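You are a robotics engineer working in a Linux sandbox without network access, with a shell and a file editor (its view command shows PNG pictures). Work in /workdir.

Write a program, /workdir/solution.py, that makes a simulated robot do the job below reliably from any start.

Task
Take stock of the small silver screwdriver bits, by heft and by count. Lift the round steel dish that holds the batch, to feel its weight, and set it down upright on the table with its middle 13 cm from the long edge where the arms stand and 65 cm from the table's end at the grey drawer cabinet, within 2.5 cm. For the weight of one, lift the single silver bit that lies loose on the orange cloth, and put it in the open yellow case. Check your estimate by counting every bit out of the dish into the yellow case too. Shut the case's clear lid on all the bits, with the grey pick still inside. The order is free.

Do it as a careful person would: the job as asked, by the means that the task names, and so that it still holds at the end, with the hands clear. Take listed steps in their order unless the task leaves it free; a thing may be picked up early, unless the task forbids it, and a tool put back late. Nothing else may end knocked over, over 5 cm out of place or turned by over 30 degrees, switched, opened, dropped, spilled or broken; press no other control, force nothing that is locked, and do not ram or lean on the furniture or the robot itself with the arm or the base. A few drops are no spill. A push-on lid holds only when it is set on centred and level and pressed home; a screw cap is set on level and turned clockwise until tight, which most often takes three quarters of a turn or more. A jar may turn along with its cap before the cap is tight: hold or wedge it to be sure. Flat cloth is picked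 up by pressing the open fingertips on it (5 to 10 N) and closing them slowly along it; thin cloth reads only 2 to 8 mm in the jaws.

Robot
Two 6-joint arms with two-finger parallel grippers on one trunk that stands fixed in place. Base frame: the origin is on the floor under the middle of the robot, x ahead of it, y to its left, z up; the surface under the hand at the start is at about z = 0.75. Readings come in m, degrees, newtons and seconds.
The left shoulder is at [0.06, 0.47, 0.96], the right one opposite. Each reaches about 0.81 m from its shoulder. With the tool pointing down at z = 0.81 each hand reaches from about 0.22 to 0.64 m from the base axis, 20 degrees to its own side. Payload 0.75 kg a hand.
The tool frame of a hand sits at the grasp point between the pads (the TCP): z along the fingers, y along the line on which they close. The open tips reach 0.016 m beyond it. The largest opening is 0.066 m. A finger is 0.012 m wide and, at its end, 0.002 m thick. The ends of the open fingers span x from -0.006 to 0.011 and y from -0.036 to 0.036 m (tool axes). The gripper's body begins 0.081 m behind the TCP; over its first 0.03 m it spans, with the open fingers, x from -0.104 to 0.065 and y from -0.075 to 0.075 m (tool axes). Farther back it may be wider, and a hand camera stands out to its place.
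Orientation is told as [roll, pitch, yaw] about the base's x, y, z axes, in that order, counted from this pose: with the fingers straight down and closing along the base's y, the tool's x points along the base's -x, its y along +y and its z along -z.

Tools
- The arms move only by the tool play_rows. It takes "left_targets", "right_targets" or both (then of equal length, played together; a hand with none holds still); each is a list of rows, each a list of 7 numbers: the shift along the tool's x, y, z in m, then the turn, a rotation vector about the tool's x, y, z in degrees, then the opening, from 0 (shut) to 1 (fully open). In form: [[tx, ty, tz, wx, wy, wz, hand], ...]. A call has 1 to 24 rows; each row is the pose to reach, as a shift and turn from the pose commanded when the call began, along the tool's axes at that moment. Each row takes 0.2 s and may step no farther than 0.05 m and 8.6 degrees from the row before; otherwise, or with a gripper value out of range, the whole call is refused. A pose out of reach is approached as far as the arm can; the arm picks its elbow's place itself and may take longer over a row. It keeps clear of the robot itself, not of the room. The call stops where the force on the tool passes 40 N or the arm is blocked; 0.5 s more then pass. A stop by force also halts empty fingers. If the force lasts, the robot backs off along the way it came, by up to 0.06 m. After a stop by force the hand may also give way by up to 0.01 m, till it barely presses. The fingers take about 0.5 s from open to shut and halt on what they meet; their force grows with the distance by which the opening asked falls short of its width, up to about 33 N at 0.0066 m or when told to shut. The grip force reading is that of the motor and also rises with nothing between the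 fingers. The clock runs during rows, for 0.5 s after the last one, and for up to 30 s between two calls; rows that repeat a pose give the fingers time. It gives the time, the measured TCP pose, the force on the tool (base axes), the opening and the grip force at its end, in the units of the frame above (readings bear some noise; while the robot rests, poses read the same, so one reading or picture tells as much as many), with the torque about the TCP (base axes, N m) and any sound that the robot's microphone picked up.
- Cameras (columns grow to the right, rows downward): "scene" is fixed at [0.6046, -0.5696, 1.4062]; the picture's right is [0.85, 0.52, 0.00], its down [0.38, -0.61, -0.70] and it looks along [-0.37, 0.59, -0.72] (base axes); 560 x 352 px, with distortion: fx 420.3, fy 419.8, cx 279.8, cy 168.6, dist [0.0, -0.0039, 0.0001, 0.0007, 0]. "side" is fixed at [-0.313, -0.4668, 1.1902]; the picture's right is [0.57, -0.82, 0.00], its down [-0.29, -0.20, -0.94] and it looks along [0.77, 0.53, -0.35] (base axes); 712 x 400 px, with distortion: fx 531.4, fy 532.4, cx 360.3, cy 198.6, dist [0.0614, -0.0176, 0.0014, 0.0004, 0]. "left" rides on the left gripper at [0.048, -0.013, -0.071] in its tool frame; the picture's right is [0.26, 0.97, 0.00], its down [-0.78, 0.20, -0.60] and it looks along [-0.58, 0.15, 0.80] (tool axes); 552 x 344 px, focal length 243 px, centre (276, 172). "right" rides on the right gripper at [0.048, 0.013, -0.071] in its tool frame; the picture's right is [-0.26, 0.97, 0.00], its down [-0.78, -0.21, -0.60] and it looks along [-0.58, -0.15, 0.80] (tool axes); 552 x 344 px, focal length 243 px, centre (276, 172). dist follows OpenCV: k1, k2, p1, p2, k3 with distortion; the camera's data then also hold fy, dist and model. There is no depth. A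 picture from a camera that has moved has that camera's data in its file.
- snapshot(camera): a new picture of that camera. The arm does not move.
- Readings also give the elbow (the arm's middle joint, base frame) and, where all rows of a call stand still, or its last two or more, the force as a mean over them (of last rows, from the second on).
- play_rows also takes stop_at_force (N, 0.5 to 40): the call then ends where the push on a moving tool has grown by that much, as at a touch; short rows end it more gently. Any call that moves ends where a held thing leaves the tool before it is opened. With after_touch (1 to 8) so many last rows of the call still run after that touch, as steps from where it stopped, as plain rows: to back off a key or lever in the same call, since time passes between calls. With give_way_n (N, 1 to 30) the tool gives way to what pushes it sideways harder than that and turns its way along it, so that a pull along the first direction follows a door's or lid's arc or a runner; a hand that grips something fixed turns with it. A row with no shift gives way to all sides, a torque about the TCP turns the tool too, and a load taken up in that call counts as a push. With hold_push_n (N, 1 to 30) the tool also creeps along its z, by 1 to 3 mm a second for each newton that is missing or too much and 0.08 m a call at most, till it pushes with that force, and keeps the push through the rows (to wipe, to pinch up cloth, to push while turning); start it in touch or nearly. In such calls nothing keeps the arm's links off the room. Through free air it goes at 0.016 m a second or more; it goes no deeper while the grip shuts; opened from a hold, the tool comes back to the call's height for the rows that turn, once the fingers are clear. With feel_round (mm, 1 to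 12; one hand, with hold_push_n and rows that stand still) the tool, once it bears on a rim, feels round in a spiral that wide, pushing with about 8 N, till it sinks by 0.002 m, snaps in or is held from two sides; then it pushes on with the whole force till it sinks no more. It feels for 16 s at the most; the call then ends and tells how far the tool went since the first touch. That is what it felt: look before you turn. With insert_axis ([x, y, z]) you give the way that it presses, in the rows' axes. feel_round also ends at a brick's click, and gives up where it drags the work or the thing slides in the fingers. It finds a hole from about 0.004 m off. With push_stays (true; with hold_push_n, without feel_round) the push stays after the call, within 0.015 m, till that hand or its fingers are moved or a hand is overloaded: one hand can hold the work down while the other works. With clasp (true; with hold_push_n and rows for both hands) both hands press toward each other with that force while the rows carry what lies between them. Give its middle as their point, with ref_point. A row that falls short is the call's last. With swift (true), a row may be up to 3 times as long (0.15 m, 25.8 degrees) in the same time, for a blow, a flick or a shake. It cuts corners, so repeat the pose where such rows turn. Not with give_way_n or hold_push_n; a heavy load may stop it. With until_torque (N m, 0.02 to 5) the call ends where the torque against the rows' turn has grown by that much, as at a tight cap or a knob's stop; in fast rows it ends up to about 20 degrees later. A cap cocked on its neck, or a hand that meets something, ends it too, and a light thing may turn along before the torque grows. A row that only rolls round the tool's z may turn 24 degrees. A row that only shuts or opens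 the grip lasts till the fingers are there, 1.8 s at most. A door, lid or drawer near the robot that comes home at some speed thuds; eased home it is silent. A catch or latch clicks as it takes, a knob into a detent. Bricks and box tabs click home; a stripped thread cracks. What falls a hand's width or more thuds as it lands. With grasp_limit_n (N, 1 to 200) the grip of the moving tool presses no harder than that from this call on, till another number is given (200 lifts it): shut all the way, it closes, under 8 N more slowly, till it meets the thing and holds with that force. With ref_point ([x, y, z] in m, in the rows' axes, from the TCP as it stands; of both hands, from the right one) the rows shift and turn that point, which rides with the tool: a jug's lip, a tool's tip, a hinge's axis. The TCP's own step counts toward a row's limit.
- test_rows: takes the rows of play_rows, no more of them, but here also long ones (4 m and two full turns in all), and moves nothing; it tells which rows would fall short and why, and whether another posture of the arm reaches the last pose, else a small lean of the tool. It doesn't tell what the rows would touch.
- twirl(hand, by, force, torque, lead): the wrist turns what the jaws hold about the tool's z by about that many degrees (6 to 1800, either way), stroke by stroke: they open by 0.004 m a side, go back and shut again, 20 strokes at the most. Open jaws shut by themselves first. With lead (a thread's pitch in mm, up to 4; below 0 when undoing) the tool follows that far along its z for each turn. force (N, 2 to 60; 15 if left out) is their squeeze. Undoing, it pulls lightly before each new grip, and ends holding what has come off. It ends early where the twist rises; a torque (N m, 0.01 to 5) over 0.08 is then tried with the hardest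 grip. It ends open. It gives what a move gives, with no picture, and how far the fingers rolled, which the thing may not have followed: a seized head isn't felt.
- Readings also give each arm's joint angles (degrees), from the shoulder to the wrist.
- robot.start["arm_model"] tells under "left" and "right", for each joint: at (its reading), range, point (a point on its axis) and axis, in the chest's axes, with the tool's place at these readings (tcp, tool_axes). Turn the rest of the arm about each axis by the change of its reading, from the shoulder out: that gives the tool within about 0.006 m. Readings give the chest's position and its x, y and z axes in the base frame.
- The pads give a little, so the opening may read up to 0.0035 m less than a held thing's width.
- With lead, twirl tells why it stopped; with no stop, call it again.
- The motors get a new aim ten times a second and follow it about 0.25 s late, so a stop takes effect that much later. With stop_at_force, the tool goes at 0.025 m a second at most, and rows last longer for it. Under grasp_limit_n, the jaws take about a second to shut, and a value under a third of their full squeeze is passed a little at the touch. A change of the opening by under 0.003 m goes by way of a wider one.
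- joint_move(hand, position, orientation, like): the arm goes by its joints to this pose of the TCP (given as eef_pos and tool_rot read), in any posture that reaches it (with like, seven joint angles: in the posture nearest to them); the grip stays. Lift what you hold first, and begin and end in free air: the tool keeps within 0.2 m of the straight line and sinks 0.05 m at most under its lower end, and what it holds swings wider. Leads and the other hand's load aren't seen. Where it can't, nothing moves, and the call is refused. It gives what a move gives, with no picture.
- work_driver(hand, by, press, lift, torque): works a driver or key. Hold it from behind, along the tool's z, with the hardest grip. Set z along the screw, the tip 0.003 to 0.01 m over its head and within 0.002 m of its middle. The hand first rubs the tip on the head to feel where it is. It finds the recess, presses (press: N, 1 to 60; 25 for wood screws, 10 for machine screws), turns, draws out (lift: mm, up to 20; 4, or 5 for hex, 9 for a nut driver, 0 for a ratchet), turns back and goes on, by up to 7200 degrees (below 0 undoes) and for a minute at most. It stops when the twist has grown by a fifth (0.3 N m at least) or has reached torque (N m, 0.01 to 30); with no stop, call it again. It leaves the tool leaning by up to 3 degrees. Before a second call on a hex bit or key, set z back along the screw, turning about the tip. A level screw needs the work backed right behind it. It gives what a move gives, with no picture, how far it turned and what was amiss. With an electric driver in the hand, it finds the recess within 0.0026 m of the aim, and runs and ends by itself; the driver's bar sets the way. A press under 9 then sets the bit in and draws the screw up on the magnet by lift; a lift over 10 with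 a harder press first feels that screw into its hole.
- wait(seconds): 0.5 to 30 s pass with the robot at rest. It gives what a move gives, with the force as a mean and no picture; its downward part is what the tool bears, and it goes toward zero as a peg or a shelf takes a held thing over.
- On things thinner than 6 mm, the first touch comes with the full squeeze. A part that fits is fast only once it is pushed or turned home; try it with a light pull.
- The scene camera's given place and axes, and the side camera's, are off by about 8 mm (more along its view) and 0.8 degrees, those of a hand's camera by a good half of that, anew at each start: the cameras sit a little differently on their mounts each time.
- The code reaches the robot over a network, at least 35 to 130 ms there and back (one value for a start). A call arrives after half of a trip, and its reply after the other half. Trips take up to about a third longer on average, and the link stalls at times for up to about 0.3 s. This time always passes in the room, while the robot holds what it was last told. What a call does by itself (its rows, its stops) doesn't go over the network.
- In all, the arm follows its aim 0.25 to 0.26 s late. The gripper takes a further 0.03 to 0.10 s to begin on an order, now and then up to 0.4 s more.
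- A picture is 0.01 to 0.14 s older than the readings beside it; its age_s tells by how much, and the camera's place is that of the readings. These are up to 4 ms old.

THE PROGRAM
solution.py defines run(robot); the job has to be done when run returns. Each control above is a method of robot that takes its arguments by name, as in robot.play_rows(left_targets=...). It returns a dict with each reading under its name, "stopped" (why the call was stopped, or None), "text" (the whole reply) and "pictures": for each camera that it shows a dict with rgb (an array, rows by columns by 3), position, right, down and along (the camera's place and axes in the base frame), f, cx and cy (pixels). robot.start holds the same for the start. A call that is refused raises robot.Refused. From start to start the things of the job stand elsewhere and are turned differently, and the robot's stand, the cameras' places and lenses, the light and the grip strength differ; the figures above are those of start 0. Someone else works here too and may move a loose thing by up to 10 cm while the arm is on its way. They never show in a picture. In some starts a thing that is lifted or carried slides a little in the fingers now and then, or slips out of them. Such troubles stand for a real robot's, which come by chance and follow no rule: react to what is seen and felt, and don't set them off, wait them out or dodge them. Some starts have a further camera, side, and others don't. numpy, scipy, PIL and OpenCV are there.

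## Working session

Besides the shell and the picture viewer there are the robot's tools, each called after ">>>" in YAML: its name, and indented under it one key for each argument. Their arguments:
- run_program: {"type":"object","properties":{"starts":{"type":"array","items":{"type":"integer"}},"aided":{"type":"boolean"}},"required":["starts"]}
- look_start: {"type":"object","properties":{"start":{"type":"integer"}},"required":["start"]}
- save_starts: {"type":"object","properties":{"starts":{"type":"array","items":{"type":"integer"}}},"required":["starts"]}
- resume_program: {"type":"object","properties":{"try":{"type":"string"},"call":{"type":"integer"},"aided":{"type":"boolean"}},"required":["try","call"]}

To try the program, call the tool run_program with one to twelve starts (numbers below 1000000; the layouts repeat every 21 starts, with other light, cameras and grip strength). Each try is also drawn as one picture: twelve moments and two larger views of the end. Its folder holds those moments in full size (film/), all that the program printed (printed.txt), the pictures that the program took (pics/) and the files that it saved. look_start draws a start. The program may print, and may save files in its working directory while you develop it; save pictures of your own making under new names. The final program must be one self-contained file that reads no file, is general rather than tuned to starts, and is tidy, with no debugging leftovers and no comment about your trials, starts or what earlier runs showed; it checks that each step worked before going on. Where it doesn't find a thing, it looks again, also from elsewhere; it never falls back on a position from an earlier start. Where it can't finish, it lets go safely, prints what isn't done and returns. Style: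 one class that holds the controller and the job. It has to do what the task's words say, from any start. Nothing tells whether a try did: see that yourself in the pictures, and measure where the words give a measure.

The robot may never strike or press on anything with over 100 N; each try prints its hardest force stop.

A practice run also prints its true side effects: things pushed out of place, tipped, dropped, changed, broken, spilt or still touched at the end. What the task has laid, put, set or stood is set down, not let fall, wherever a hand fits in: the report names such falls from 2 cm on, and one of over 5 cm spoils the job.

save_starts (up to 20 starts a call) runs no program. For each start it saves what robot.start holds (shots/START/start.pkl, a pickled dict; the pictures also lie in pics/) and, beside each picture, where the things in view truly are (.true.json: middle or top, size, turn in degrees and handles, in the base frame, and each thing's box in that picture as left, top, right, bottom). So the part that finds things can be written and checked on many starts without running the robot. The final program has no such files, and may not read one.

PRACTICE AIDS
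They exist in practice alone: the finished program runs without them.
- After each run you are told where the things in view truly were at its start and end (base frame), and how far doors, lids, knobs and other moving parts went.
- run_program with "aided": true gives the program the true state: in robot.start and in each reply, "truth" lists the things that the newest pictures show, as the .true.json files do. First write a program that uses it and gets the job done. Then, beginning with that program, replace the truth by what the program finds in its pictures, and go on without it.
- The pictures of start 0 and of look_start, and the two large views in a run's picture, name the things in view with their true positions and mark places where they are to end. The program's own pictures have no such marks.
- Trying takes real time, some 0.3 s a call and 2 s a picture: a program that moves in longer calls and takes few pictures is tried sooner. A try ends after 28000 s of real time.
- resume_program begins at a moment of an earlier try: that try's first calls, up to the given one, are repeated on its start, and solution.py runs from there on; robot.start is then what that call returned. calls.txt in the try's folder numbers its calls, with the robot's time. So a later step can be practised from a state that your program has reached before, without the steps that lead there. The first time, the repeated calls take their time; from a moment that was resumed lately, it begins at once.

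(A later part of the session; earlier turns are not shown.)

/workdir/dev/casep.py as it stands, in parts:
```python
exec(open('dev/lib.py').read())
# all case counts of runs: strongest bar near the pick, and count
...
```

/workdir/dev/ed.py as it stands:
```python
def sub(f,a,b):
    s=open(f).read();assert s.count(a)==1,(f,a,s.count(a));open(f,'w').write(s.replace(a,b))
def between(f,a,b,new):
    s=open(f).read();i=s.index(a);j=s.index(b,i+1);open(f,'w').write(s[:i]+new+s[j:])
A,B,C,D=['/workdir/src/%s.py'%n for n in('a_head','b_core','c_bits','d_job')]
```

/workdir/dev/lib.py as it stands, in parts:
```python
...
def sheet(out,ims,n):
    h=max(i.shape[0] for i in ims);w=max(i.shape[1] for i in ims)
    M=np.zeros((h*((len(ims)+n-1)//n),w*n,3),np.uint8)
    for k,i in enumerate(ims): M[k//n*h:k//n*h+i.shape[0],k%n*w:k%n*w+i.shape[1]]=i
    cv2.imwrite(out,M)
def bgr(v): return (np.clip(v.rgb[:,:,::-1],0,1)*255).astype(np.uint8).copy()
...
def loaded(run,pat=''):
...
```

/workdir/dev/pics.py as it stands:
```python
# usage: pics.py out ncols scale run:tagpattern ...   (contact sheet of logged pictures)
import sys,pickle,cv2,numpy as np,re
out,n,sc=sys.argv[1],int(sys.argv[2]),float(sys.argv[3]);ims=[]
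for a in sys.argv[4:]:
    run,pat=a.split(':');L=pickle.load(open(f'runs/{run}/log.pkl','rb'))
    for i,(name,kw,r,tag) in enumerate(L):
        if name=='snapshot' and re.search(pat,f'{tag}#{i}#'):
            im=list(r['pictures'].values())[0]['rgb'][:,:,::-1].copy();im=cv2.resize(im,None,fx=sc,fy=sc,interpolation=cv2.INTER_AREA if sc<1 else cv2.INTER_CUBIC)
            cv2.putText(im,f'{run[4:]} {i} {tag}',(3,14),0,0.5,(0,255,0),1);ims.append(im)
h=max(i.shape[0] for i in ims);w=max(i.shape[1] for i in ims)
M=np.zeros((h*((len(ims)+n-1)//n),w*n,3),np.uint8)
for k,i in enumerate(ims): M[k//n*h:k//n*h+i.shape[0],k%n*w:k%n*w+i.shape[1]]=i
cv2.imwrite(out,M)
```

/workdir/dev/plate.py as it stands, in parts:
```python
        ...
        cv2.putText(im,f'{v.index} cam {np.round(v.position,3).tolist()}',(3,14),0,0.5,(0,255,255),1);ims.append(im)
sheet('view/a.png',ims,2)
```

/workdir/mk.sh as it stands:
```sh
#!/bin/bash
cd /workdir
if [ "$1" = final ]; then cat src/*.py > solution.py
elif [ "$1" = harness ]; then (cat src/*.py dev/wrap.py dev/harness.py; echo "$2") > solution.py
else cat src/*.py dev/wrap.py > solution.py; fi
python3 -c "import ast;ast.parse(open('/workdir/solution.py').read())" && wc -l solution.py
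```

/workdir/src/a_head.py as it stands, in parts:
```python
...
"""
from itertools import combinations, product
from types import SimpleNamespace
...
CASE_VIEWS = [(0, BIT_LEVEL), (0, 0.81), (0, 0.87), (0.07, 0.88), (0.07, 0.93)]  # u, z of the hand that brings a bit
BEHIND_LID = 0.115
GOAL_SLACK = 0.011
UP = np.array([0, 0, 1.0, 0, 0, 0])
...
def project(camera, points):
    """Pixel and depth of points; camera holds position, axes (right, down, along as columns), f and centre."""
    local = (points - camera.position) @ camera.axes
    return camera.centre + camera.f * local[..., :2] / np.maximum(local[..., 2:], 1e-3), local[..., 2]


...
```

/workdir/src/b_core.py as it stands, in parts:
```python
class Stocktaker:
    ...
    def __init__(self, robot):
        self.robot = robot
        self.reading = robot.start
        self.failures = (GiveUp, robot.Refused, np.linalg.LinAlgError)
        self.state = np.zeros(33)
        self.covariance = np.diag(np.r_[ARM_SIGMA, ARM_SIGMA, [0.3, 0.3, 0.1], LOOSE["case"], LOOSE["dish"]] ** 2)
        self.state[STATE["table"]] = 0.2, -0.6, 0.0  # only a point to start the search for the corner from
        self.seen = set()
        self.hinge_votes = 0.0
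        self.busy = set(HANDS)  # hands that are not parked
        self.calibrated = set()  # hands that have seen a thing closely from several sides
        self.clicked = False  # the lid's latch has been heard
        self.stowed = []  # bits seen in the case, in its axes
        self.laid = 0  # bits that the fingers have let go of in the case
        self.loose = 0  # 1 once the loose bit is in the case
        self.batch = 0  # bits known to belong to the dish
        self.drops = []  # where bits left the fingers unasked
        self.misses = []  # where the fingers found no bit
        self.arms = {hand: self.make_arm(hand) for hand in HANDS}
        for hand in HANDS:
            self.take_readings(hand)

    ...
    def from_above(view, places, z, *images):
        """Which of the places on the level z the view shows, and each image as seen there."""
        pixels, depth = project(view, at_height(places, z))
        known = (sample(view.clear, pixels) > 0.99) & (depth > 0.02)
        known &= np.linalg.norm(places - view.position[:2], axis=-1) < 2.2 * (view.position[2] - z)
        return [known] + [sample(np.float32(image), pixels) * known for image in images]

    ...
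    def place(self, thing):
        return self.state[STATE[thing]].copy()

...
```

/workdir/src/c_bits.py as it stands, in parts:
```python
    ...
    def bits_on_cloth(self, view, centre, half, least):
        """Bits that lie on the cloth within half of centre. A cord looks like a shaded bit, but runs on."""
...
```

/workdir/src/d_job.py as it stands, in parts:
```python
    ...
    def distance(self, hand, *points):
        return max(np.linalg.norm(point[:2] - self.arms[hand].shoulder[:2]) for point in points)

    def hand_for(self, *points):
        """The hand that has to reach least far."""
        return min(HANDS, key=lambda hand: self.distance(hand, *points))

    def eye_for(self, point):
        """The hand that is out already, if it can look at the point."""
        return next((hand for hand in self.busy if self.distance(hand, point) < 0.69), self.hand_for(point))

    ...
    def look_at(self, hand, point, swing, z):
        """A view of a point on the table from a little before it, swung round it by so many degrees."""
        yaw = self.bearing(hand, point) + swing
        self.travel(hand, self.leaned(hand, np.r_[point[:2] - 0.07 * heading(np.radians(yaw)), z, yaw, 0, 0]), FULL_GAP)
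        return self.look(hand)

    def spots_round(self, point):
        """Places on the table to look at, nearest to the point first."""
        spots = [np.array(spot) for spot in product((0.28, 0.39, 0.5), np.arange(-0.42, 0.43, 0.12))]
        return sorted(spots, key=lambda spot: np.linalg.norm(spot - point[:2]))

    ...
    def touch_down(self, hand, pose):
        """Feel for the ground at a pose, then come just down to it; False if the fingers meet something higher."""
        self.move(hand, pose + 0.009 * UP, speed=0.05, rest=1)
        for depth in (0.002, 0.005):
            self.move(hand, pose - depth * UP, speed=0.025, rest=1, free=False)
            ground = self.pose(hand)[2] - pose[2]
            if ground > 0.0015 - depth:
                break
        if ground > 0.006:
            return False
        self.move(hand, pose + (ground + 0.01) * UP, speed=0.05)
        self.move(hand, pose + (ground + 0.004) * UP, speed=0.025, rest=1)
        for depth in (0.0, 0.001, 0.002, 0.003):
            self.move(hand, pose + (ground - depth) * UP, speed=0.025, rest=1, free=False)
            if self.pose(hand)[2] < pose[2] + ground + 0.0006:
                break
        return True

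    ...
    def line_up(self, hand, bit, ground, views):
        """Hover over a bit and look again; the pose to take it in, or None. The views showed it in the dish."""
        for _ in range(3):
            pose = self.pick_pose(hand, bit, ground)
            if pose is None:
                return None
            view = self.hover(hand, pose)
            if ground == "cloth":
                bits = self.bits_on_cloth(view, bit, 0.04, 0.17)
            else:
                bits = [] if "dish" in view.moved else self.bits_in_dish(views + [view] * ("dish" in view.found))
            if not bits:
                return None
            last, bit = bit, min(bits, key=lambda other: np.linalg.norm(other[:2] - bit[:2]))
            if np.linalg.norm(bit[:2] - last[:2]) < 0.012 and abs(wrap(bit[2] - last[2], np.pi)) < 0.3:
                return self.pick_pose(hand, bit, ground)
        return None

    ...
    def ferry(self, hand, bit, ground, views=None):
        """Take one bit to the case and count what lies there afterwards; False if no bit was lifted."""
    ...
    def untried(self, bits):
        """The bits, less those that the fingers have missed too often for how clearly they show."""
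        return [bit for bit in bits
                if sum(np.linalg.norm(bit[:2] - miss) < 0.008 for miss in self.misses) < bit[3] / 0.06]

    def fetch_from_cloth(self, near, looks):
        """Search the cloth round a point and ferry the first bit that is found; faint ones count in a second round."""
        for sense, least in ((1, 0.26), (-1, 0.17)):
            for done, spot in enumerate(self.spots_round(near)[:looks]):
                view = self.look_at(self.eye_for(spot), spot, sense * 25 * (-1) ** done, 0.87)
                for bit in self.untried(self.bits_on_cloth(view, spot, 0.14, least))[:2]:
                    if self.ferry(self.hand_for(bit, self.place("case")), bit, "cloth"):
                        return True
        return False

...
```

>>> run_program:
  starts: [2,5,8,10,14,35]
  aided: true

```text
start 2: the program ran to its end; ended at 752 s after 419 calls; force stops 0; side effects: none; picture: runs/019_start2/film.png
truly, at the start (base frame, m): steel parts dish middle [0.33, -0.15, 0.771], turned -90.0 degrees; driver bit middle [0.266, 0.07, 0.752], turned -90.0 degrees; yellow bit case middle [0.349, 0.04, 0.756], turned -90.0 degrees; driver bit middle [0.346, -0.135, 0.766], turned -90.0 degrees; driver bit middle [0.316, -0.165, 0.766], turned -90.0 degrees; bit case lid middle [0.415, 0.04, 0.786], turned to 125.3 degrees (shut 0.0, open 180.0); plastic opening pick middle [0.343, 0.081, 0.755], turned -90.0 degrees; blue parts tray middle [0.57, -0.17, 0.759], turned -87.0 degrees; hair dryer cord middle [0.576, 0.208, 0.756]; dusting brush middle [0.594, -0.369, 0.754], turned -6.0 degrees
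truly, at the end (base frame, m): steel parts dish middle [0.314, 0.191, 0.771], turned -96.0 degrees; driver bit middle [0.335, 0.012, 0.756], turned 5.0 degrees; yellow bit case middle [0.344, 0.038, 0.756], turned -88.0 degrees; driver bit middle [0.339, -0.012, 0.756], turned 3.0 degrees; driver bit middle [0.366, -0.014, 0.756], turned 2.0 degrees; bit case lid middle [0.345, 0.038, 0.766], turned to 0.1 degrees (shut 0.0, open 180.0); dusting brush middle [0.594, -0.369, 0.754], turned -6.0 degrees; plastic opening pick middle [0.338, 0.078, 0.755], turned -88.0 degrees; hair dryer cord middle [0.576, 0.208, 0.756]; hair dryer middle [0.595, 0.631, 0.792], turned -99.0 degrees
truly, parts that move: bit case lid turns from 0 (shut) to 180 (open) degrees: 125.3 at the start, 0.1 to 126.6 on the way, 0.1 at the end; dryer heat switch slides from 0 (shut) to 9 (open) mm: -0 at the start, -0 to -0 on the way, -0 at the end; dryer power switch slides from 0 (shut) to 9 (open) mm: -0 at the start, -0 to -0 on the way, -0 at the end; socket box switch turns from -12 (shut) to 12 (open) degrees: 12 at the start, 12 to 12 on the way, 12 at the end; silver laptop lid turns from 0 (shut) to 130 (open) degrees: -0 at the start, -0 to -0 on the way, -0 at the end; tweezers leg turns from 0 (shut) to 5 (open) degrees: -0 at the start, -0 to -0 on the way, -0 at the end
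HARNESS bit [-41. -43.] 21
One bit weighs 0.4 N; the joints tell no finer than about 1 N.
put [0.215 0.028] [-29.   0.  15.]
giveup: a pose is out of the arm's reach
One bit weighs 0.2 N; the joints tell no finer than about 1 N.
The dish with its batch weighs about 2.5 N.
By count the batch is 2 bits; 3 bits in all are seen in the case.

start 5: the program ran to its end; ended at 348 s after 208 calls; force stops 0; side effects: none; picture: runs/019_start5/film.png
truly, at the start (base frame, m): steel parts dish middle [0.33, -0.15, 0.771], turned -90.0 degrees; driver bit middle [0.266, 0.07, 0.752], turned -90.0 degrees; yellow bit case middle [0.349, 0.04, 0.756], turned -90.0 degrees; driver bit middle [0.346, -0.135, 0.766], turned -90.0 degrees; driver bit middle [0.316, -0.165, 0.766], turned -90.0 degrees; bit case lid middle [0.415, 0.04, 0.786], turned to 125.3 degrees (shut 0.0, open 180.0); plastic opening pick middle [0.343, 0.081, 0.755], turned -90.0 degrees; hair dryer cord middle [0.576, 0.208, 0.756]; blue parts tray middle [0.57, -0.17, 0.759], turned -87.0 degrees; dusting brush middle [0.594, -0.369, 0.754], turned -6.0 degrees
truly, at the end (base frame, m): steel parts dish middle [0.307, 0.203, 0.771], turned -96.0 degrees; driver bit middle [0.332, 0.016, 0.756], turned 1.0 degrees; yellow bit case middle [0.344, 0.041, 0.756], turned -89.0 degrees; driver bit middle [0.362, -0.012, 0.756], turned 1.0 degrees; driver bit middle [0.337, -0.008, 0.756], turned 2.0 degrees; bit case lid middle [0.345, 0.041, 0.766], turned to -0.0 degrees (shut 0.0, open 180.0); dusting brush middle [0.594, -0.369, 0.754], turned -6.0 degrees; plastic opening pick middle [0.338, 0.083, 0.755], turned -89.0 degrees; hair dryer cord middle [0.576, 0.208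, 0.756]; hair dryer middle [0.595, 0.631, 0.792], turned -99.0 degrees
truly, parts that move: bit case lid turns from 0 (shut) to 180 (open) degrees: 125.3 at the start, -0 to 125.8 on the way, -0 at the end; dryer power switch slides from 0 (shut) to 9 (open) mm: -0 at the start, -0 to -0 on the way, -0 at the end; dryer heat switch slides from 0 (shut) to 9 (open) mm: -0 at the start, -0 to -0 on the way, -0 at the end; socket box switch turns from -12 (shut) to 12 (open) degrees: 12 at the start, 12 to 12 on the way, 12 at the end
HARNESS bit [-64.  -9.] 62
One bit weighs 0.4 N; the joints tell no finer than about 1 N.
put [0.208 0.055] [-28.   0.  30.]
One bit weighs 0.0 N; the joints tell no finer than about 1 N.
The dish with its batch weighs about 4.2 N.
By count the batch is 2 bits; 3 bits in all are seen in the case.

start 8: the program ran to its end; ended at 360 s after 210 calls; force stops 0; side effects: none; picture: runs/019_start8/film.png
truly, at the start (base frame, m): steel parts dish middle [0.33, -0.1, 0.771], turned -90.0 degrees; driver bit middle [0.266, 0.12, 0.752], turned -90.0 degrees; yellow bit case middle [0.349, 0.09, 0.756], turned -90.0 degrees; driver bit middle [0.346, -0.085, 0.766], turned -90.0 degrees; driver bit middle [0.316, -0.115, 0.766], turned -90.0 degrees; bit case lid middle [0.415, 0.09, 0.786], turned to 125.3 degrees (shut 0.0, open 180.0); plastic opening pick middle [0.343, 0.131, 0.755], turned -90.0 degrees; hair dryer cord middle [0.576, 0.258, 0.756]; blue parts tray middle [0.57, -0.12, 0.759], turned -87.0 degrees
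truly, at the end (base frame, m): steel parts dish middle [0.319, 0.254, 0.771], turned -86.0 degrees; driver bit middle [0.343, 0.065, 0.756], turned 0.0 degrees; yellow bit case middle [0.348, 0.09, 0.756], turned -90.0 degrees; driver bit middle [0.366, 0.039, 0.756], turned 0.0 degrees; driver bit middle [0.341, 0.042, 0.756], turned 0.0 degrees; bit case lid middle [0.349, 0.09, 0.766], turned to 0.0 degrees (shut 0.0, open 180.0); plastic opening pick middle [0.342, 0.131, 0.755], turned -90.0 degrees; hair dryer cord middle [0.576, 0.258, 0.756]; dusting brush middle [0.594, -0.319, 0.754], turned -6.0 degrees
truly, parts that move: bit case lid turns from 0 (shut) to 180 (open) degrees: 125.3 at the start, 0 to 125.6 on the way, 0 at the end; dryer heat switch slides from 0 (shut) to 9 (open) mm: -0 at the start, -0 to -0 on the way, -0 at the end; socket box switch turns from -12 (shut) to 12 (open) degrees: 12 at the start, 12 to 12 on the way, 12 at the end
HARNESS bit [-53. -33.] -4
One bit weighs 0.0 N; the joints tell no finer than about 1 N.
put [0.211 0.084] [-134.    0.  -30.]
One bit weighs 0.1 N; the joints tell no finer than about 1 N.
The dish with its batch weighs about 3.1 N.
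By count the batch is 2 bits; 3 bits in all are seen in the case.

start 10: the program ran to its end; ended at 368 s after 226 calls; force stops 0; side effects: none; picture: runs/019_start10/film.png
truly, at the start (base frame, m): steel parts dish middle [0.33, -0.1, 0.771], turned -90.0 degrees; driver bit middle [0.266, 0.12, 0.752], turned -90.0 degrees; yellow bit case middle [0.349, 0.09, 0.756], turned -90.0 degrees; driver bit middle [0.346, -0.085, 0.766], turned -90.0 degrees; driver bit middle [0.316, -0.115, 0.766], turned -90.0 degrees; bit case lid middle [0.415, 0.09, 0.786], turned to 125.3 degrees (shut 0.0, open 180.0); plastic opening pick middle [0.343, 0.131, 0.755], turned -90.0 degrees; blue parts tray middle [0.57, -0.12, 0.759], turned -87.0 degrees; hair dryer cord middle [0.576, 0.258, 0.756]; dusting brush middle [0.594, -0.319, 0.754], turned -6.0 degrees
truly, at the end (base frame, m): steel parts dish middle [0.316, 0.255, 0.771], turned -91.0 degrees; orange work table top [0.64, 0.522, 0.75], turned -90.0 degrees; driver bit middle [0.339, 0.062, 0.756], turned -1.0 degrees; yellow bit case middle [0.348, 0.09, 0.756], turned -90.0 degrees; driver bit middle [0.368, 0.038, 0.756], turned 0.0 degrees; driver bit middle [0.339, 0.041, 0.756], turned 0.0 degrees; bit case lid middle [0.349, 0.09, 0.766], turned to 0.0 degrees (shut 0.0, open 180.0); plastic opening pick middle [0.342, 0.132, 0.755], turned -90.0 degrees; hair dryer cord middle [0.576, 0.258, 0.756]; dusting brush middle [0.594, -0.319, 0.754], turned -6.0 degrees
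truly, parts that move: bit case lid turns from 0 (shut) to 180 (open) degrees: 125.3 at the start, 0 to 125.7 on the way, 0 at the end; dryer heat switch slides from 0 (shut) to 9 (open) mm: -0 at the start, -0 to -0 on the way, -0 at the end; socket box switch turns from -12 (shut) to 12 (open) degrees: 12 at the start, 12 to 12 on the way, 12 at the end; tweezers leg turns from 0 (shut) to 5 (open) degrees: -0 at the start, -0 to -0 on the way, -0 at the end
HARNESS bit [-54.  42.] -80
One bit weighs 0.0 N; the joints tell no finer than about 1 N.
put [0.211 0.158] [10.  0.  0.]
One bit weighs 0.1 N; the joints tell no finer than about 1 N.
The dish with its batch weighs about 1.9 N.
By count the batch is 2 bits; 3 bits in all are seen in the case.

start 14: the program ran to its end; ended at 343 s after 217 calls; force stops 0; side effects: none; picture: runs/019_start14/film.png
truly, at the start (base frame, m): steel parts dish middle [0.33, -0.25, 0.771], turned -90.0 degrees; orange work table top [0.64, 0.373, 0.75], turned -90.0 degrees; driver bit middle [0.266, -0.03, 0.752], turned -90.0 degrees; yellow bit case middle [0.349, -0.06, 0.756], turned -90.0 degrees; driver bit middle [0.346, -0.235, 0.766], turned -90.0 degrees; driver bit middle [0.316, -0.265, 0.766], turned -90.0 degrees; bit case lid middle [0.415, -0.06, 0.786], turned to 125.3 degrees (shut 0.0, open 180.0); plastic opening pick middle [0.343, -0.019, 0.755], turned -90.0 degrees; hair dryer cord middle [0.576, 0.108, 0.756]; blue parts tray middle [0.57, -0.27, 0.759], turned -87.0 degrees; dusting brush middle [0.594, -0.469, 0.754], turned -6.0 degrees; spare memory module middle [0.73, -0.39, 0.752], turned -102.0 degrees
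truly, at the end (base frame, m): steel parts dish middle [0.318, 0.103, 0.771], turned -108.0 degrees; orange work table top [0.64, 0.373, 0.75], turned -90.0 degrees; driver bit middle [0.331, -0.09, 0.756], turned -179.0 degrees; yellow bit case middle [0.348, -0.064, 0.756], turned -90.0 degrees; driver bit middle [0.336, -0.115, 0.756], turned -180.0 degrees; driver bit middle [0.364, -0.117, 0.756], turned -180.0 degrees; bit case lid middle [0.349, -0.064, 0.766], turned to 0.0 degrees (shut 0.0, open 180.0); dryer heat switch middle [0.549, 0.487, 0.798], slid to -0.0 (shut 0.0, open 0.009); dryer power switch middle [0.576, 0.483, 0.808], slid to -0.0 (shut 0.0, open 0.009); dusting brush middle [0.594, -0.469, 0.754], turned -6.0 degrees; blue parts tray middle [0.57, -0.27, 0.759], turned -87.0 degrees; hair dryer middle [0.595, 0.531, 0.792], turned -99.0 degrees
truly, parts that move: bit case lid turns from 0 (shut) to 180 (open) degrees: 125.3 at the start, 0 to 125.6 on the way, 0 at the end; dryer heat switch slides from 0 (shut) to 9 (open) mm: -0 at the start, -0 to -0 on the way, -0 at the end; dryer power switch slides from 0 (shut) to 9 (open) mm: -0 at the start, -0 to -0 on the way, -0 at the end; socket box switch turns from -12 (shut) to 12 (open) degrees: 12 at the start, 12 to 12 on the way, 12 at the end
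HARNESS bit [-44. -55.] -49
One bit weighs 0.0 N; the joints tell no finer than about 1 N.
put [ 0.216 -0.091] [41.  0. 30.]
One bit weighs 0.1 N; the joints tell no finer than about 1 N.
The dish with its batch weighs about 1.7 N.
By count the batch is 2 bits; 3 bits in all are seen in the case.

start 35: the program ran to its end; ended at 338 s after 213 calls; force stops 0; side effects: none; picture: runs/019_start35/film.png
truly, at the start (base frame, m): steel parts dish middle [0.33, -0.25, 0.771], turned -90.0 degrees; orange work table top [0.64, 0.372, 0.75], turned -90.0 degrees; yellow bit case middle [0.349, -0.06, 0.756], turned -90.0 degrees; driver bit middle [0.346, -0.235, 0.766], turned -90.0 degrees; driver bit middle [0.316, -0.265, 0.766], turned -90.0 degrees; bit case lid middle [0.415, -0.06, 0.786], turned to 125.3 degrees (shut 0.0, open 180.0); plastic opening pick middle [0.343, -0.019, 0.755], turned -90.0 degrees; hair dryer cord middle [0.576, 0.108, 0.756]; blue parts tray middle [0.57, -0.27, 0.759], turned -87.0 degrees; dusting brush middle [0.594, -0.469, 0.754], turned -6.0 degrees
truly, at the end (base frame, m): steel parts dish middle [0.316, 0.103, 0.771], turned -99.0 degrees; orange work table top [0.64, 0.372, 0.75], turned -90.0 degrees; driver bit middle [0.33, -0.09, 0.756], turned 178.0 degrees; yellow bit case middle [0.347, -0.061, 0.756], turned -90.0 degrees; driver bit middle [0.332, -0.112, 0.756], turned 179.0 degrees; driver bit middle [0.362, -0.115, 0.756], turned 179.0 degrees; bit case lid middle [0.348, -0.061, 0.766], turned to 0.0 degrees (shut 0.0, open 180.0); dryer heat switch middle [0.549, 0.487, 0.798], slid to -0.0 (shut 0.0, open 0.009); dryer power switch middle [0.576, 0.483, 0.808], slid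 to -0.0 (shut 0.0, open 0.009); dusting brush middle [0.594, -0.469, 0.754], turned -6.0 degrees; blue parts tray middle [0.57, -0.27, 0.759], turned -87.0 degrees; hair dryer middle [0.595, 0.531, 0.792], turned -99.0 degrees
truly, parts that move: bit case lid turns from 0 (shut) to 180 (open) degrees: 125.3 at the start, 0 to 125.6 on the way, 0 at the end; dryer heat switch slides from 0 (shut) to 9 (open) mm: -0 at the start, -0 to -0 on the way, -0 at the end; dryer power switch slides from 0 (shut) to 9 (open) mm: -0 at the start, -0 to -0 on the way, -0 at the end; socket box switch turns from -12 (shut) to 12 (open) degrees: 12 at the start, 12 to 12 on the way, 12 at the end
HARNESS bit [-55.  70.] 76
put [0.205 0.035] [-14.   0.  15.]
One bit weighs 0.0 N; the joints tell no finer than about 1 N.
The dish with its batch weighs about 3.0 N.
By count the batch is 2 bits; 3 bits in all are seen in the case.
```

```bash
cd /workdir; for s in 2 5 8 10 14 35; do echo == $s; awk '/HARNESS done/{f=1} f' runs/019_start$s/out.txt | awk '/heft_dish/{exit} {print}' | grep -E "BITS|TAKE|touch_down.*75[89]\.|GIVEUP" | sed -E 's/\.0,/,/g; s/stow_loose_bit.//; s/fetch_from_cloth/ffc/; s/ T \[.*//; s/ffc.ferry.//; s/ err.*//; s/ +BITS //' | awk '{ if ($0=="ffc []") n++; else {if(n) printf "(%d empty) ", n; n=0; printf "%s | ", substr($0,1,75)} } END{print ""}' | cut -c1-1500; done; grep -A14 GIVEUP runs/019_start2/out.txt | cut -c1-150 | tail -12; grep -B3 GIVEUP runs/019_start2/out.txt | cut -c1-170
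```

```text
== 2
(4 empty) ffc [(490, 51, 112, 0.3)] | pick/line_up [] | (5 empty) ffc [(297, 189, 98, 0.24)] | pick/line_up [(274, 173, 98, 0.28), (282, 152, 128, 0.23), (299, 178, 112,  | 90 pick/touch_down l t 154.5 to [299, 178, 759.0] [-68, 0, 0.0] | 93 pick/touch_down l t 158.1 to [299, 178, 759.0] [-68, 0, 0.0] |    TAKE False 0.0 | (5 empty) ffc [(489, 52, 112, 0.29)] | pick/line_up [] | (5 empty) ffc [(298, 184, 105, 0.22)] | pick/line_up [(274, 172, 98, 0.23), (282, 152, 128, 0.21)] | pick/line_up [] | (5 empty) ffc [(490, 50, 112, 0.3)] | pick/line_up [] | (3 empty) ffc [(521, 68, 112, 0.21)] | pick/line_up [(525, 44, 172, 0.23)] | pick/line_up [] | (1 empty) ffc [(299, 179, 105, 0.22)] | pick/line_up [(275, 170, 98, 0.22), (282, 151, 128, 0.18)] | pick/line_up [] | (15 empty) ffc [(457, 173, 0, 0.27)] | pick/line_up [] | (10 empty) ffc [(282, -37, 90, 0.17)] | pick/line_up [] | ffc [(522, 70, 112, 0.18)] | pick/line_up [(526, 46, 172, 0.23)] | pick/line_up [] | (1 empty) ffc [(299, 182, 105, 0.22)] | pick/line_up [(276, 170, 98, 0.28), (284, 151, 128, 0.24), (298, 184, 120,  | 254 pick/touch_down l t 477.0 to [298, 184, 759.0] [-60, 0, 0.0] | 257 pick/touch_down l t 480.5 to [298, 184, 758.3] [-60, 0, 0.0] |    TAKE False 0.0 | (1 empty) ffc [(519, 49, 158, 0.23), (618, 26, 38, 0.19)] | pick/line_up [] | pick/line_up [(599, 6, 0, 0.19)] |    GIVEUP ound, views) | (1 empty) ffc [(221, 27, 150, 0.31)] | pick/line_up [(221, 26, 150, 0.46)] |    TAKE True 0.0028 | [(-15, -24, 0, 0.48)
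== 5
(4 empty) ffc [(493, 45, 112, 0.29)] | pick/line_up [] | (2 empty) ffc [(209, 54, 150, 0.46)] | pick/line_up [(211, 53, 150, 0.37)] |    TAKE True 0.0027 | [(-16, -26, 0, 0.48)] | 
== 8
(7 empty) ffc [(214, 86, 53, 0.29)] | pick/line_up [(216, 85, 45, 0.17)] |    TAKE True 0.0029 | [(-9, -25, 0, 0.5)] | 
== 10
(6 empty) ffc [(514, 153, 112, 0.18)] | pick/line_up [] | ffc [(213, 158, 7, 0.57)] | pick/line_up [(211, 157, 7, 0.58)] | 82 pick/touch_down l t 138.9 to [211, 157, 759.0] [8, 0, 0.0] | 84 pick/touch_down l t 141.4 to [211, 157, 759.8] [8, 0, 0.0] |    TAKE True 0.0031 | [(-13, -28, 0, 0.53)] | 
== 14
(1 empty) ffc [(220, -89, 38, 0.33)] | pick/line_up [(219, -90, 38, 0.29)] |    TAKE True 0.0027 | [(-16, -29, 0, 0.42)] | 
== 35
(1 empty) ffc [(239, -112, 75, 0.41)] | pick/line_up [(239, -112, 75, 0.34)] | 59 pick/touch_down r t 88.2 to [242.9, -113, 759.0] [75, 0, 0.0] |    TAKE True 0.0028 | [(-16, -28, 0, 0.55)] | 
  File "solution.py", line 993, in hover
    self.travel(hand, self.raised(hand, pose, z), FULL_GAP)
    ~~~~~~~~~~~^^^^^^^^^^^^^^^^^^^^^^^^^^^^^^^^^^^^^^^^^^^^
  File "solution.py", line 852, in travel
    self.move(hand, *route, goal, opening=gap, rest=1)
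    ~~~~~~~~~^^^^^^^^^^^^^^^^^^^^^^^^^^^^^^^^^^^^^^^^^
  File "solution.py", line 1290, in w
    r = orig(self, *a, **k); after(self, r, a, k); return r
  File "solution.py", line 410, in move
    if self.follow(hand, track[1:], self.arms[hand].opening if opening is None else opening, rest, free):
       ~~~~~~~~~~~^^^^^^^^^^^^^^^^^^^^^^^^^^^^^^^^^^^^^^^^^^^^^^^^^^^^^^^^^^^^^^^^^^^^^^^^^^^^^^^^^^^^^^
  File "solution.py", line 423, in follow
269 stow_loose_bit/fetch_from_cloth/ferry/pick/line_up/hover/travel l t 502.4 to [614.7, 30.4, 795.8] [38.0, -34.0, -9.0] err [0.3, 0.2, -1.0] gap 0.066 Fz 4.3  
270 stow_loose_bit/fetch_from_cloth/ferry/pick/line_up/hover l LOOK  
   BITS stow_loose_bit/fetch_from_cloth/ferry/pick/line_up [(599.0, 6.0, 0, 0.19)] T [[224.0, 26.0, 752.0], [346.0, -135.0, 766.0], [316.0, -165.0, 766.0]]
   GIVEUP ound, views)
```

```bash
cd /workdir; cat > dev/cov.py <<'E'
exec(open('dev/lib.py').read())
run=sys.argv[1];ims=[];n=0
for J,v in loaded(run,'fetch_from_cloth/look_at#'):
    b=np.array([float(a) for a in sys.argv[2].split(',')]+[0.752]);u,d=project(v,b)
    k=J.from_above(v,b[None,:2],0.752)[0][0];n+=1
    inpic=d>0 and 0<u[0]<552 and 0<u[1]<344
    if inpic:
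        f=[x for x in J.bits_on_cloth(v,b,0.03,0.03) if np.linalg.norm(x[:2]-b[:2])<0.012]
        print(v.index,v.hand[0],v.position.round(2).tolist(),'known',k,'%.2f'%(f[0][3] if f else 0),end=' | ')
        if k and len(ims)<6:
            im=bgr(v);cv2.circle(im,tuple(u.astype(int).tolist()),25,(0,255,0),1);cv2.putText(im,str(v.index),(3,14),0,.5,(0,255,255),1);ims.append(im)
print(n);sheet('view/a.png',ims,2)
E
python3 dev/cov.py 019_start2 0.221,0.027
```

```text
64 l [0.27, 0.17, 0.96] known True 0.00 | 68 l [0.28, 0.05, 0.95] known True 0.00 | 74 l [0.25, 0.29, 0.96] known True 0.31 | 76 l [0.35, 0.17, 0.96] known True 0.00 | 78 l [0.19, 0.12, 0.95] known True 0.00 | 82 l [0.19, 0.01, 0.95] known True 0.00 | 84 l [0.34, 0.28, 0.96] known False 0.00 | 100 l [0.18, 0.23, 0.96] known False 0.00 | 104 l [0.27, 0.17, 0.95] known True 0.00 | 108 l [0.28, 0.05, 0.95] known True 0.00 | 114 l [0.25, 0.29, 0.95] known True 0.30 | 116 l [0.36, 0.17, 0.95] known True 0.00 | 118 l [0.19, 0.12, 0.96] known True 0.00 | 122 l [0.2, 0.01, 0.95] known True 0.00 | 124 l [0.34, 0.28, 0.96] known False 0.00 | 130 l [0.18, 0.22, 0.96] known False 0.00 | 134 l [0.27, 0.17, 0.95] known True 0.00 | 138 l [0.28, 0.05, 0.95] known True 0.00 | 144 l [0.25, 0.28, 0.96] known True 0.29 | 146 l [0.36, 0.16, 0.96] known True 0.36 | 148 l [0.19, 0.12, 0.95] known False 0.00 | 157 l [0.19, 0.01, 0.95] known True 0.00 | 159 l [0.34, 0.27, 0.96] known False 0.00 | 165 l [0.18, 0.23, 0.96] known False 0.00 | 169 l [0.27, 0.17, 0.95] known True 0.00 | 173 l [0.28, 0.05, 0.95] known True 0.00 | 177 l [0.25, 0.28, 0.96] known True 0.28 | 189 r [0.25, -0.29, 0.95] known True 0.28 | 211 r [0.22, -0.4, 0.96] known False 0.00 | 233 r [0.27, -0.06, 0.94] known True 0.00 | 246 l [0.2, 0.01, 0.95] known True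 0.00 | 248 l [0.34, 0.28, 0.96] known False 0.00 | 264 l [0.18, 0.22, 0.96] known False 0.00 | 283 l [0.27, 0.17, 0.96] known True 0.31 | 69
```

View /workdir/view/a.png

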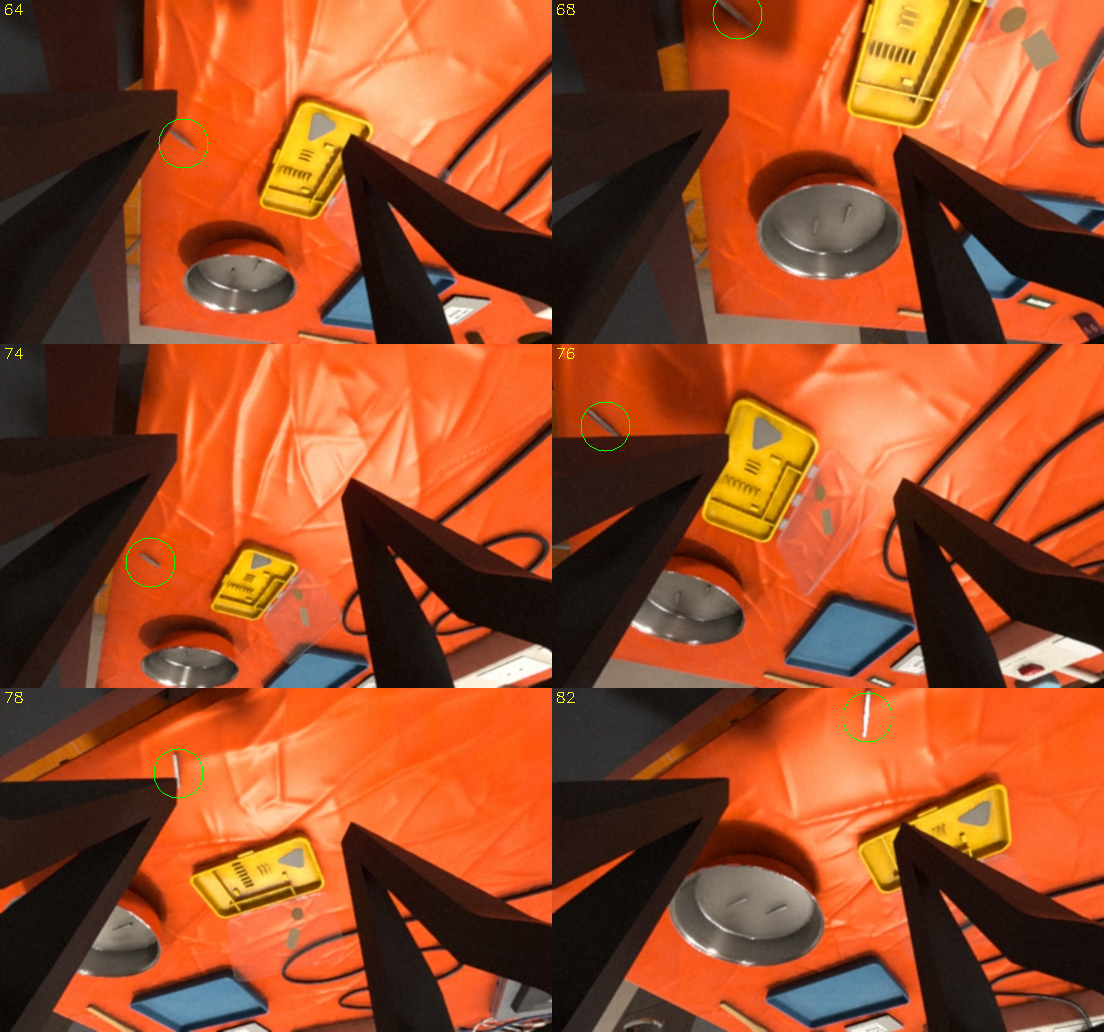

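```bash
cd /workdir; cat > dev/wide.py <<'E'
exec(open('dev/lib.py').read())
rows=[]
for run in sorted(r[5:] for a in sys.argv[1:] for r in glob.glob('runs/'+a)):
    n=0
    for J,v in loaded(run,'fetch_from_cloth/look_at#'):
        n+=1
        if n>14: break
        T=[np.array(t['centre']) for t in v.truth or [] if 'driver bit' in t['name'] and t['centre'][2]<0.754]
        c=v.position[:2]+0.115*v.axes[:2,2]/np.linalg.norm(v.axes[:2,2])
        for b in J.bits_on_cloth(v,c,0.24,0.15):
            true=any(np.linalg.norm(b[:2]-t[:2])<0.02 for t in T)
            rows.append((run,v.index,true,np.linalg.norm(b[:2]-v.position[:2]),b[3],J.distance(J.hand_for(b),b),*(b[:2]-J.place('case')[:2])))
pickle.dump(rows,open('cache/wide.pkl','wb'))
R=np.array([r[2:] for r in rows],float)
for lo,hi in ((0,.1),(.1,.2),(.2,.25),(.25,.3),(.3,.5)):
    m=(R[:,1]>=lo)&(R[:,1]<hi)&(R[:,3]<0.66)
    for t in (1,0): print(lo,hi,'true ' if t else 'false',[int(((R[:,0]==t)&m&(R[:,2]>s)).sum()) for s in (0.15,0.2,0.26,0.3,0.35)],end='   ')
    print()
F=R[(R[:,0]==0)&(R[:,2]>0.24)&(R[:,3]<0.66)];print([(round(f[4]*1e3),round(f[5]*1e3),round(f[2],2).item()) for f in F])
E
time python3 dev/wide.py '019_*' '016_*' '015_*' '013_*' '012_*'
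```

```text
0 0.1 true  [25, 25, 24, 21, 16]   0 0.1 false [36, 10, 1, 0, 0]   
0.1 0.2 true  [19, 19, 15, 14, 12]   0.1 0.2 false [33, 4, 0, 0, 0]   
0.2 0.25 true  [1, 0, 0, 0, 0]   0.2 0.25 false [10, 0, 0, 0, 0]   
0.25 0.3 true  [1, 1, 1, 1, 0]   0.25 0.3 false [5, 3, 1, 0, 0]   
0.3 0.5 true  [0, 0, 0, 0, 0]   0.3 0.5 false [1, 0, 0, 0, 0]   
[(-151, 36, 0.29), (173, 33, 0.25), (-110, 87, 0.26), (-49, 148, 0.24), (146, 8, 0.29)]
real	4m14.619s
user	3m20.426s
sys	0m18.000s
```

```bash
cd /workdir; cat dev/clothv.py | head -20; python3 dev/pics.py view/a.png 2 1 '019_start8:line_up/hover#7[0-9]#|line_up/hover#8[0-9]#' '019_start14:stow_loose.*hover' '019_start5:stow_loose.*hover' ; grep -n "stow_loose.*hover l LOOK" runs/019_start8/out.txt | cut -c1-60
```

```text
exec(open('dev/lib.py').read())
# rectified views round the true loose bit: colour, marks without and with veto
ims=[]
for a in sys.argv[1:]:
    run,pat=a.split(':')
    for J,v in loaded(run,pat):
        B=[t['centre'] for t in v.truth if t['name']=='driver bit' and t['centre'][2]<0.754]
        if not B: continue
        c=np.array(B[0][:2])+[-0.009,0]
        pl=grid(c,0.04,0.0004);k,*ch=J.from_above(v,pl,0.752,*cv2.split(v.rgb))
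        if k[100,100]==0: continue
        im=np.uint8(np.clip(np.dstack(ch[::-1]),0,1)*255)[::-1,::-1].copy();cv2.putText(im,f'{run[4:]} {v.index}',(3,14),0,.5,(0,255,0),1);ims.append(im)
        pl=grid(c,0.07,0.001)
        for g in ('cloth',):
            m=J.bit_marks(v,pl,g)[1][30:-30,30:-30]
            ims.append(cv2.resize(np.uint8(255*np.dstack([m]*3))[::-1,::-1],(201,201),interpolation=cv2.INTER_NEAREST))
sheet('view/a.png',ims[:48],8)
89:78 stow_loose_bit/fetch_from_cloth/ferry/pick/line_up/hov
```

View /workdir/view/a.png

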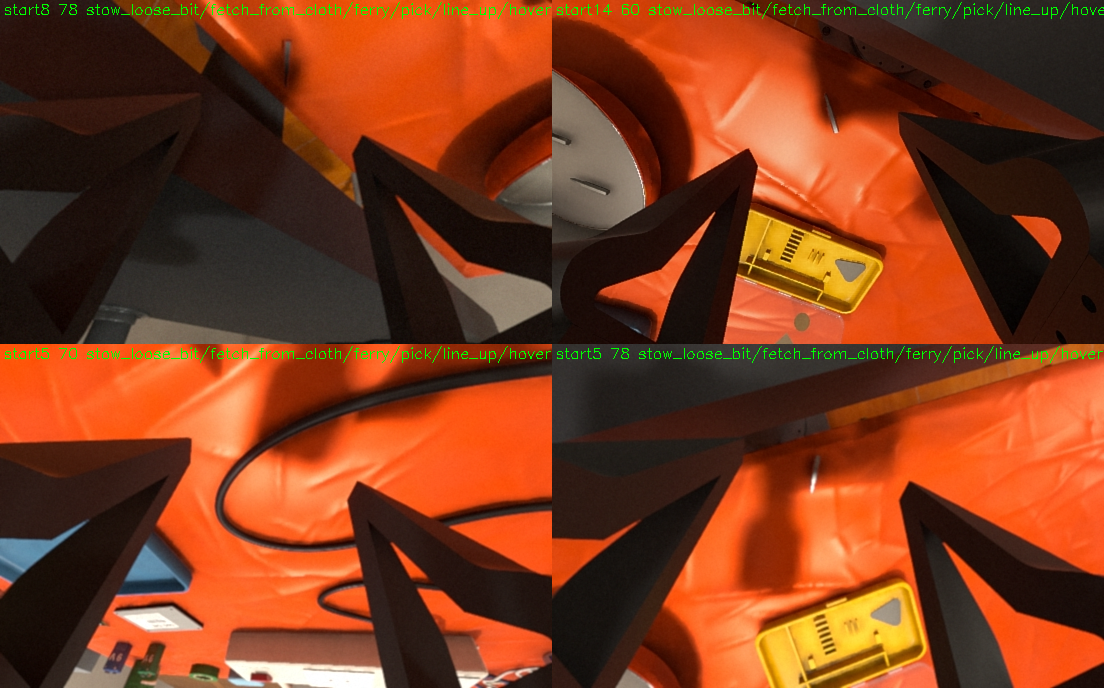

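```bash
cd /workdir; cat > /tmp/e.py <<'E'
exec(open('dev/ed.py').read())
sub(A,"from itertools import combinations, product","from itertools import combinations, cycle, product")
sub(A,"BEHIND_LID = 0.115\n","SURE, FAINT, TRACE = 0.26, 0.18, 0.11  # scores of a bit on the cloth\nSEARCH_SWINGS = (25, -25, 5, 40, -10, -40, 15)\nPICK_RANGE = 0.66\nBEHIND_LID = 0.115\n")
sub(B,"        self.arms = {hand: self.make_arm","        self.swings = cycle(SEARCH_SWINGS)  # so that a second search does not have the same blind spots\n        self.arms = {hand: self.make_arm")
sub(D,"self.bits_on_cloth(view, bit, 0.04, 0.17)","self.bits_on_cloth(view, bit, 0.04, TRACE if bit[3] > SURE else FAINT)")
between(D,"        for sense, least in ((1, 0.26)","        return False\n\n    def stow_loose_bit",'''        for least, spot in product((SURE, FAINT), self.spots_round(near)[:looks]):
            view = self.look_at(self.eye_for(spot), spot, next(self.swings), 0.87)
            for bit in self.untried(self.bits_on_cloth(view, spot, 0.2, least))[:2]:
                hand = self.hand_for(bit, self.place("case"))
                if self.distance(hand, bit) < PICK_RANGE and self.ferry(hand, bit, "cloth"):
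                    return True
''')
E
python3 /tmp/e.py; ./mk.sh harness "KINDS, SALT, CASE_DY, BIT_X = ('bit',), 4, 0.02, (0.203, 0.5)"; awk 'length>120{print FILENAME": "FNR": "length}' src/*.py
```

```text
1376 solution.py
```

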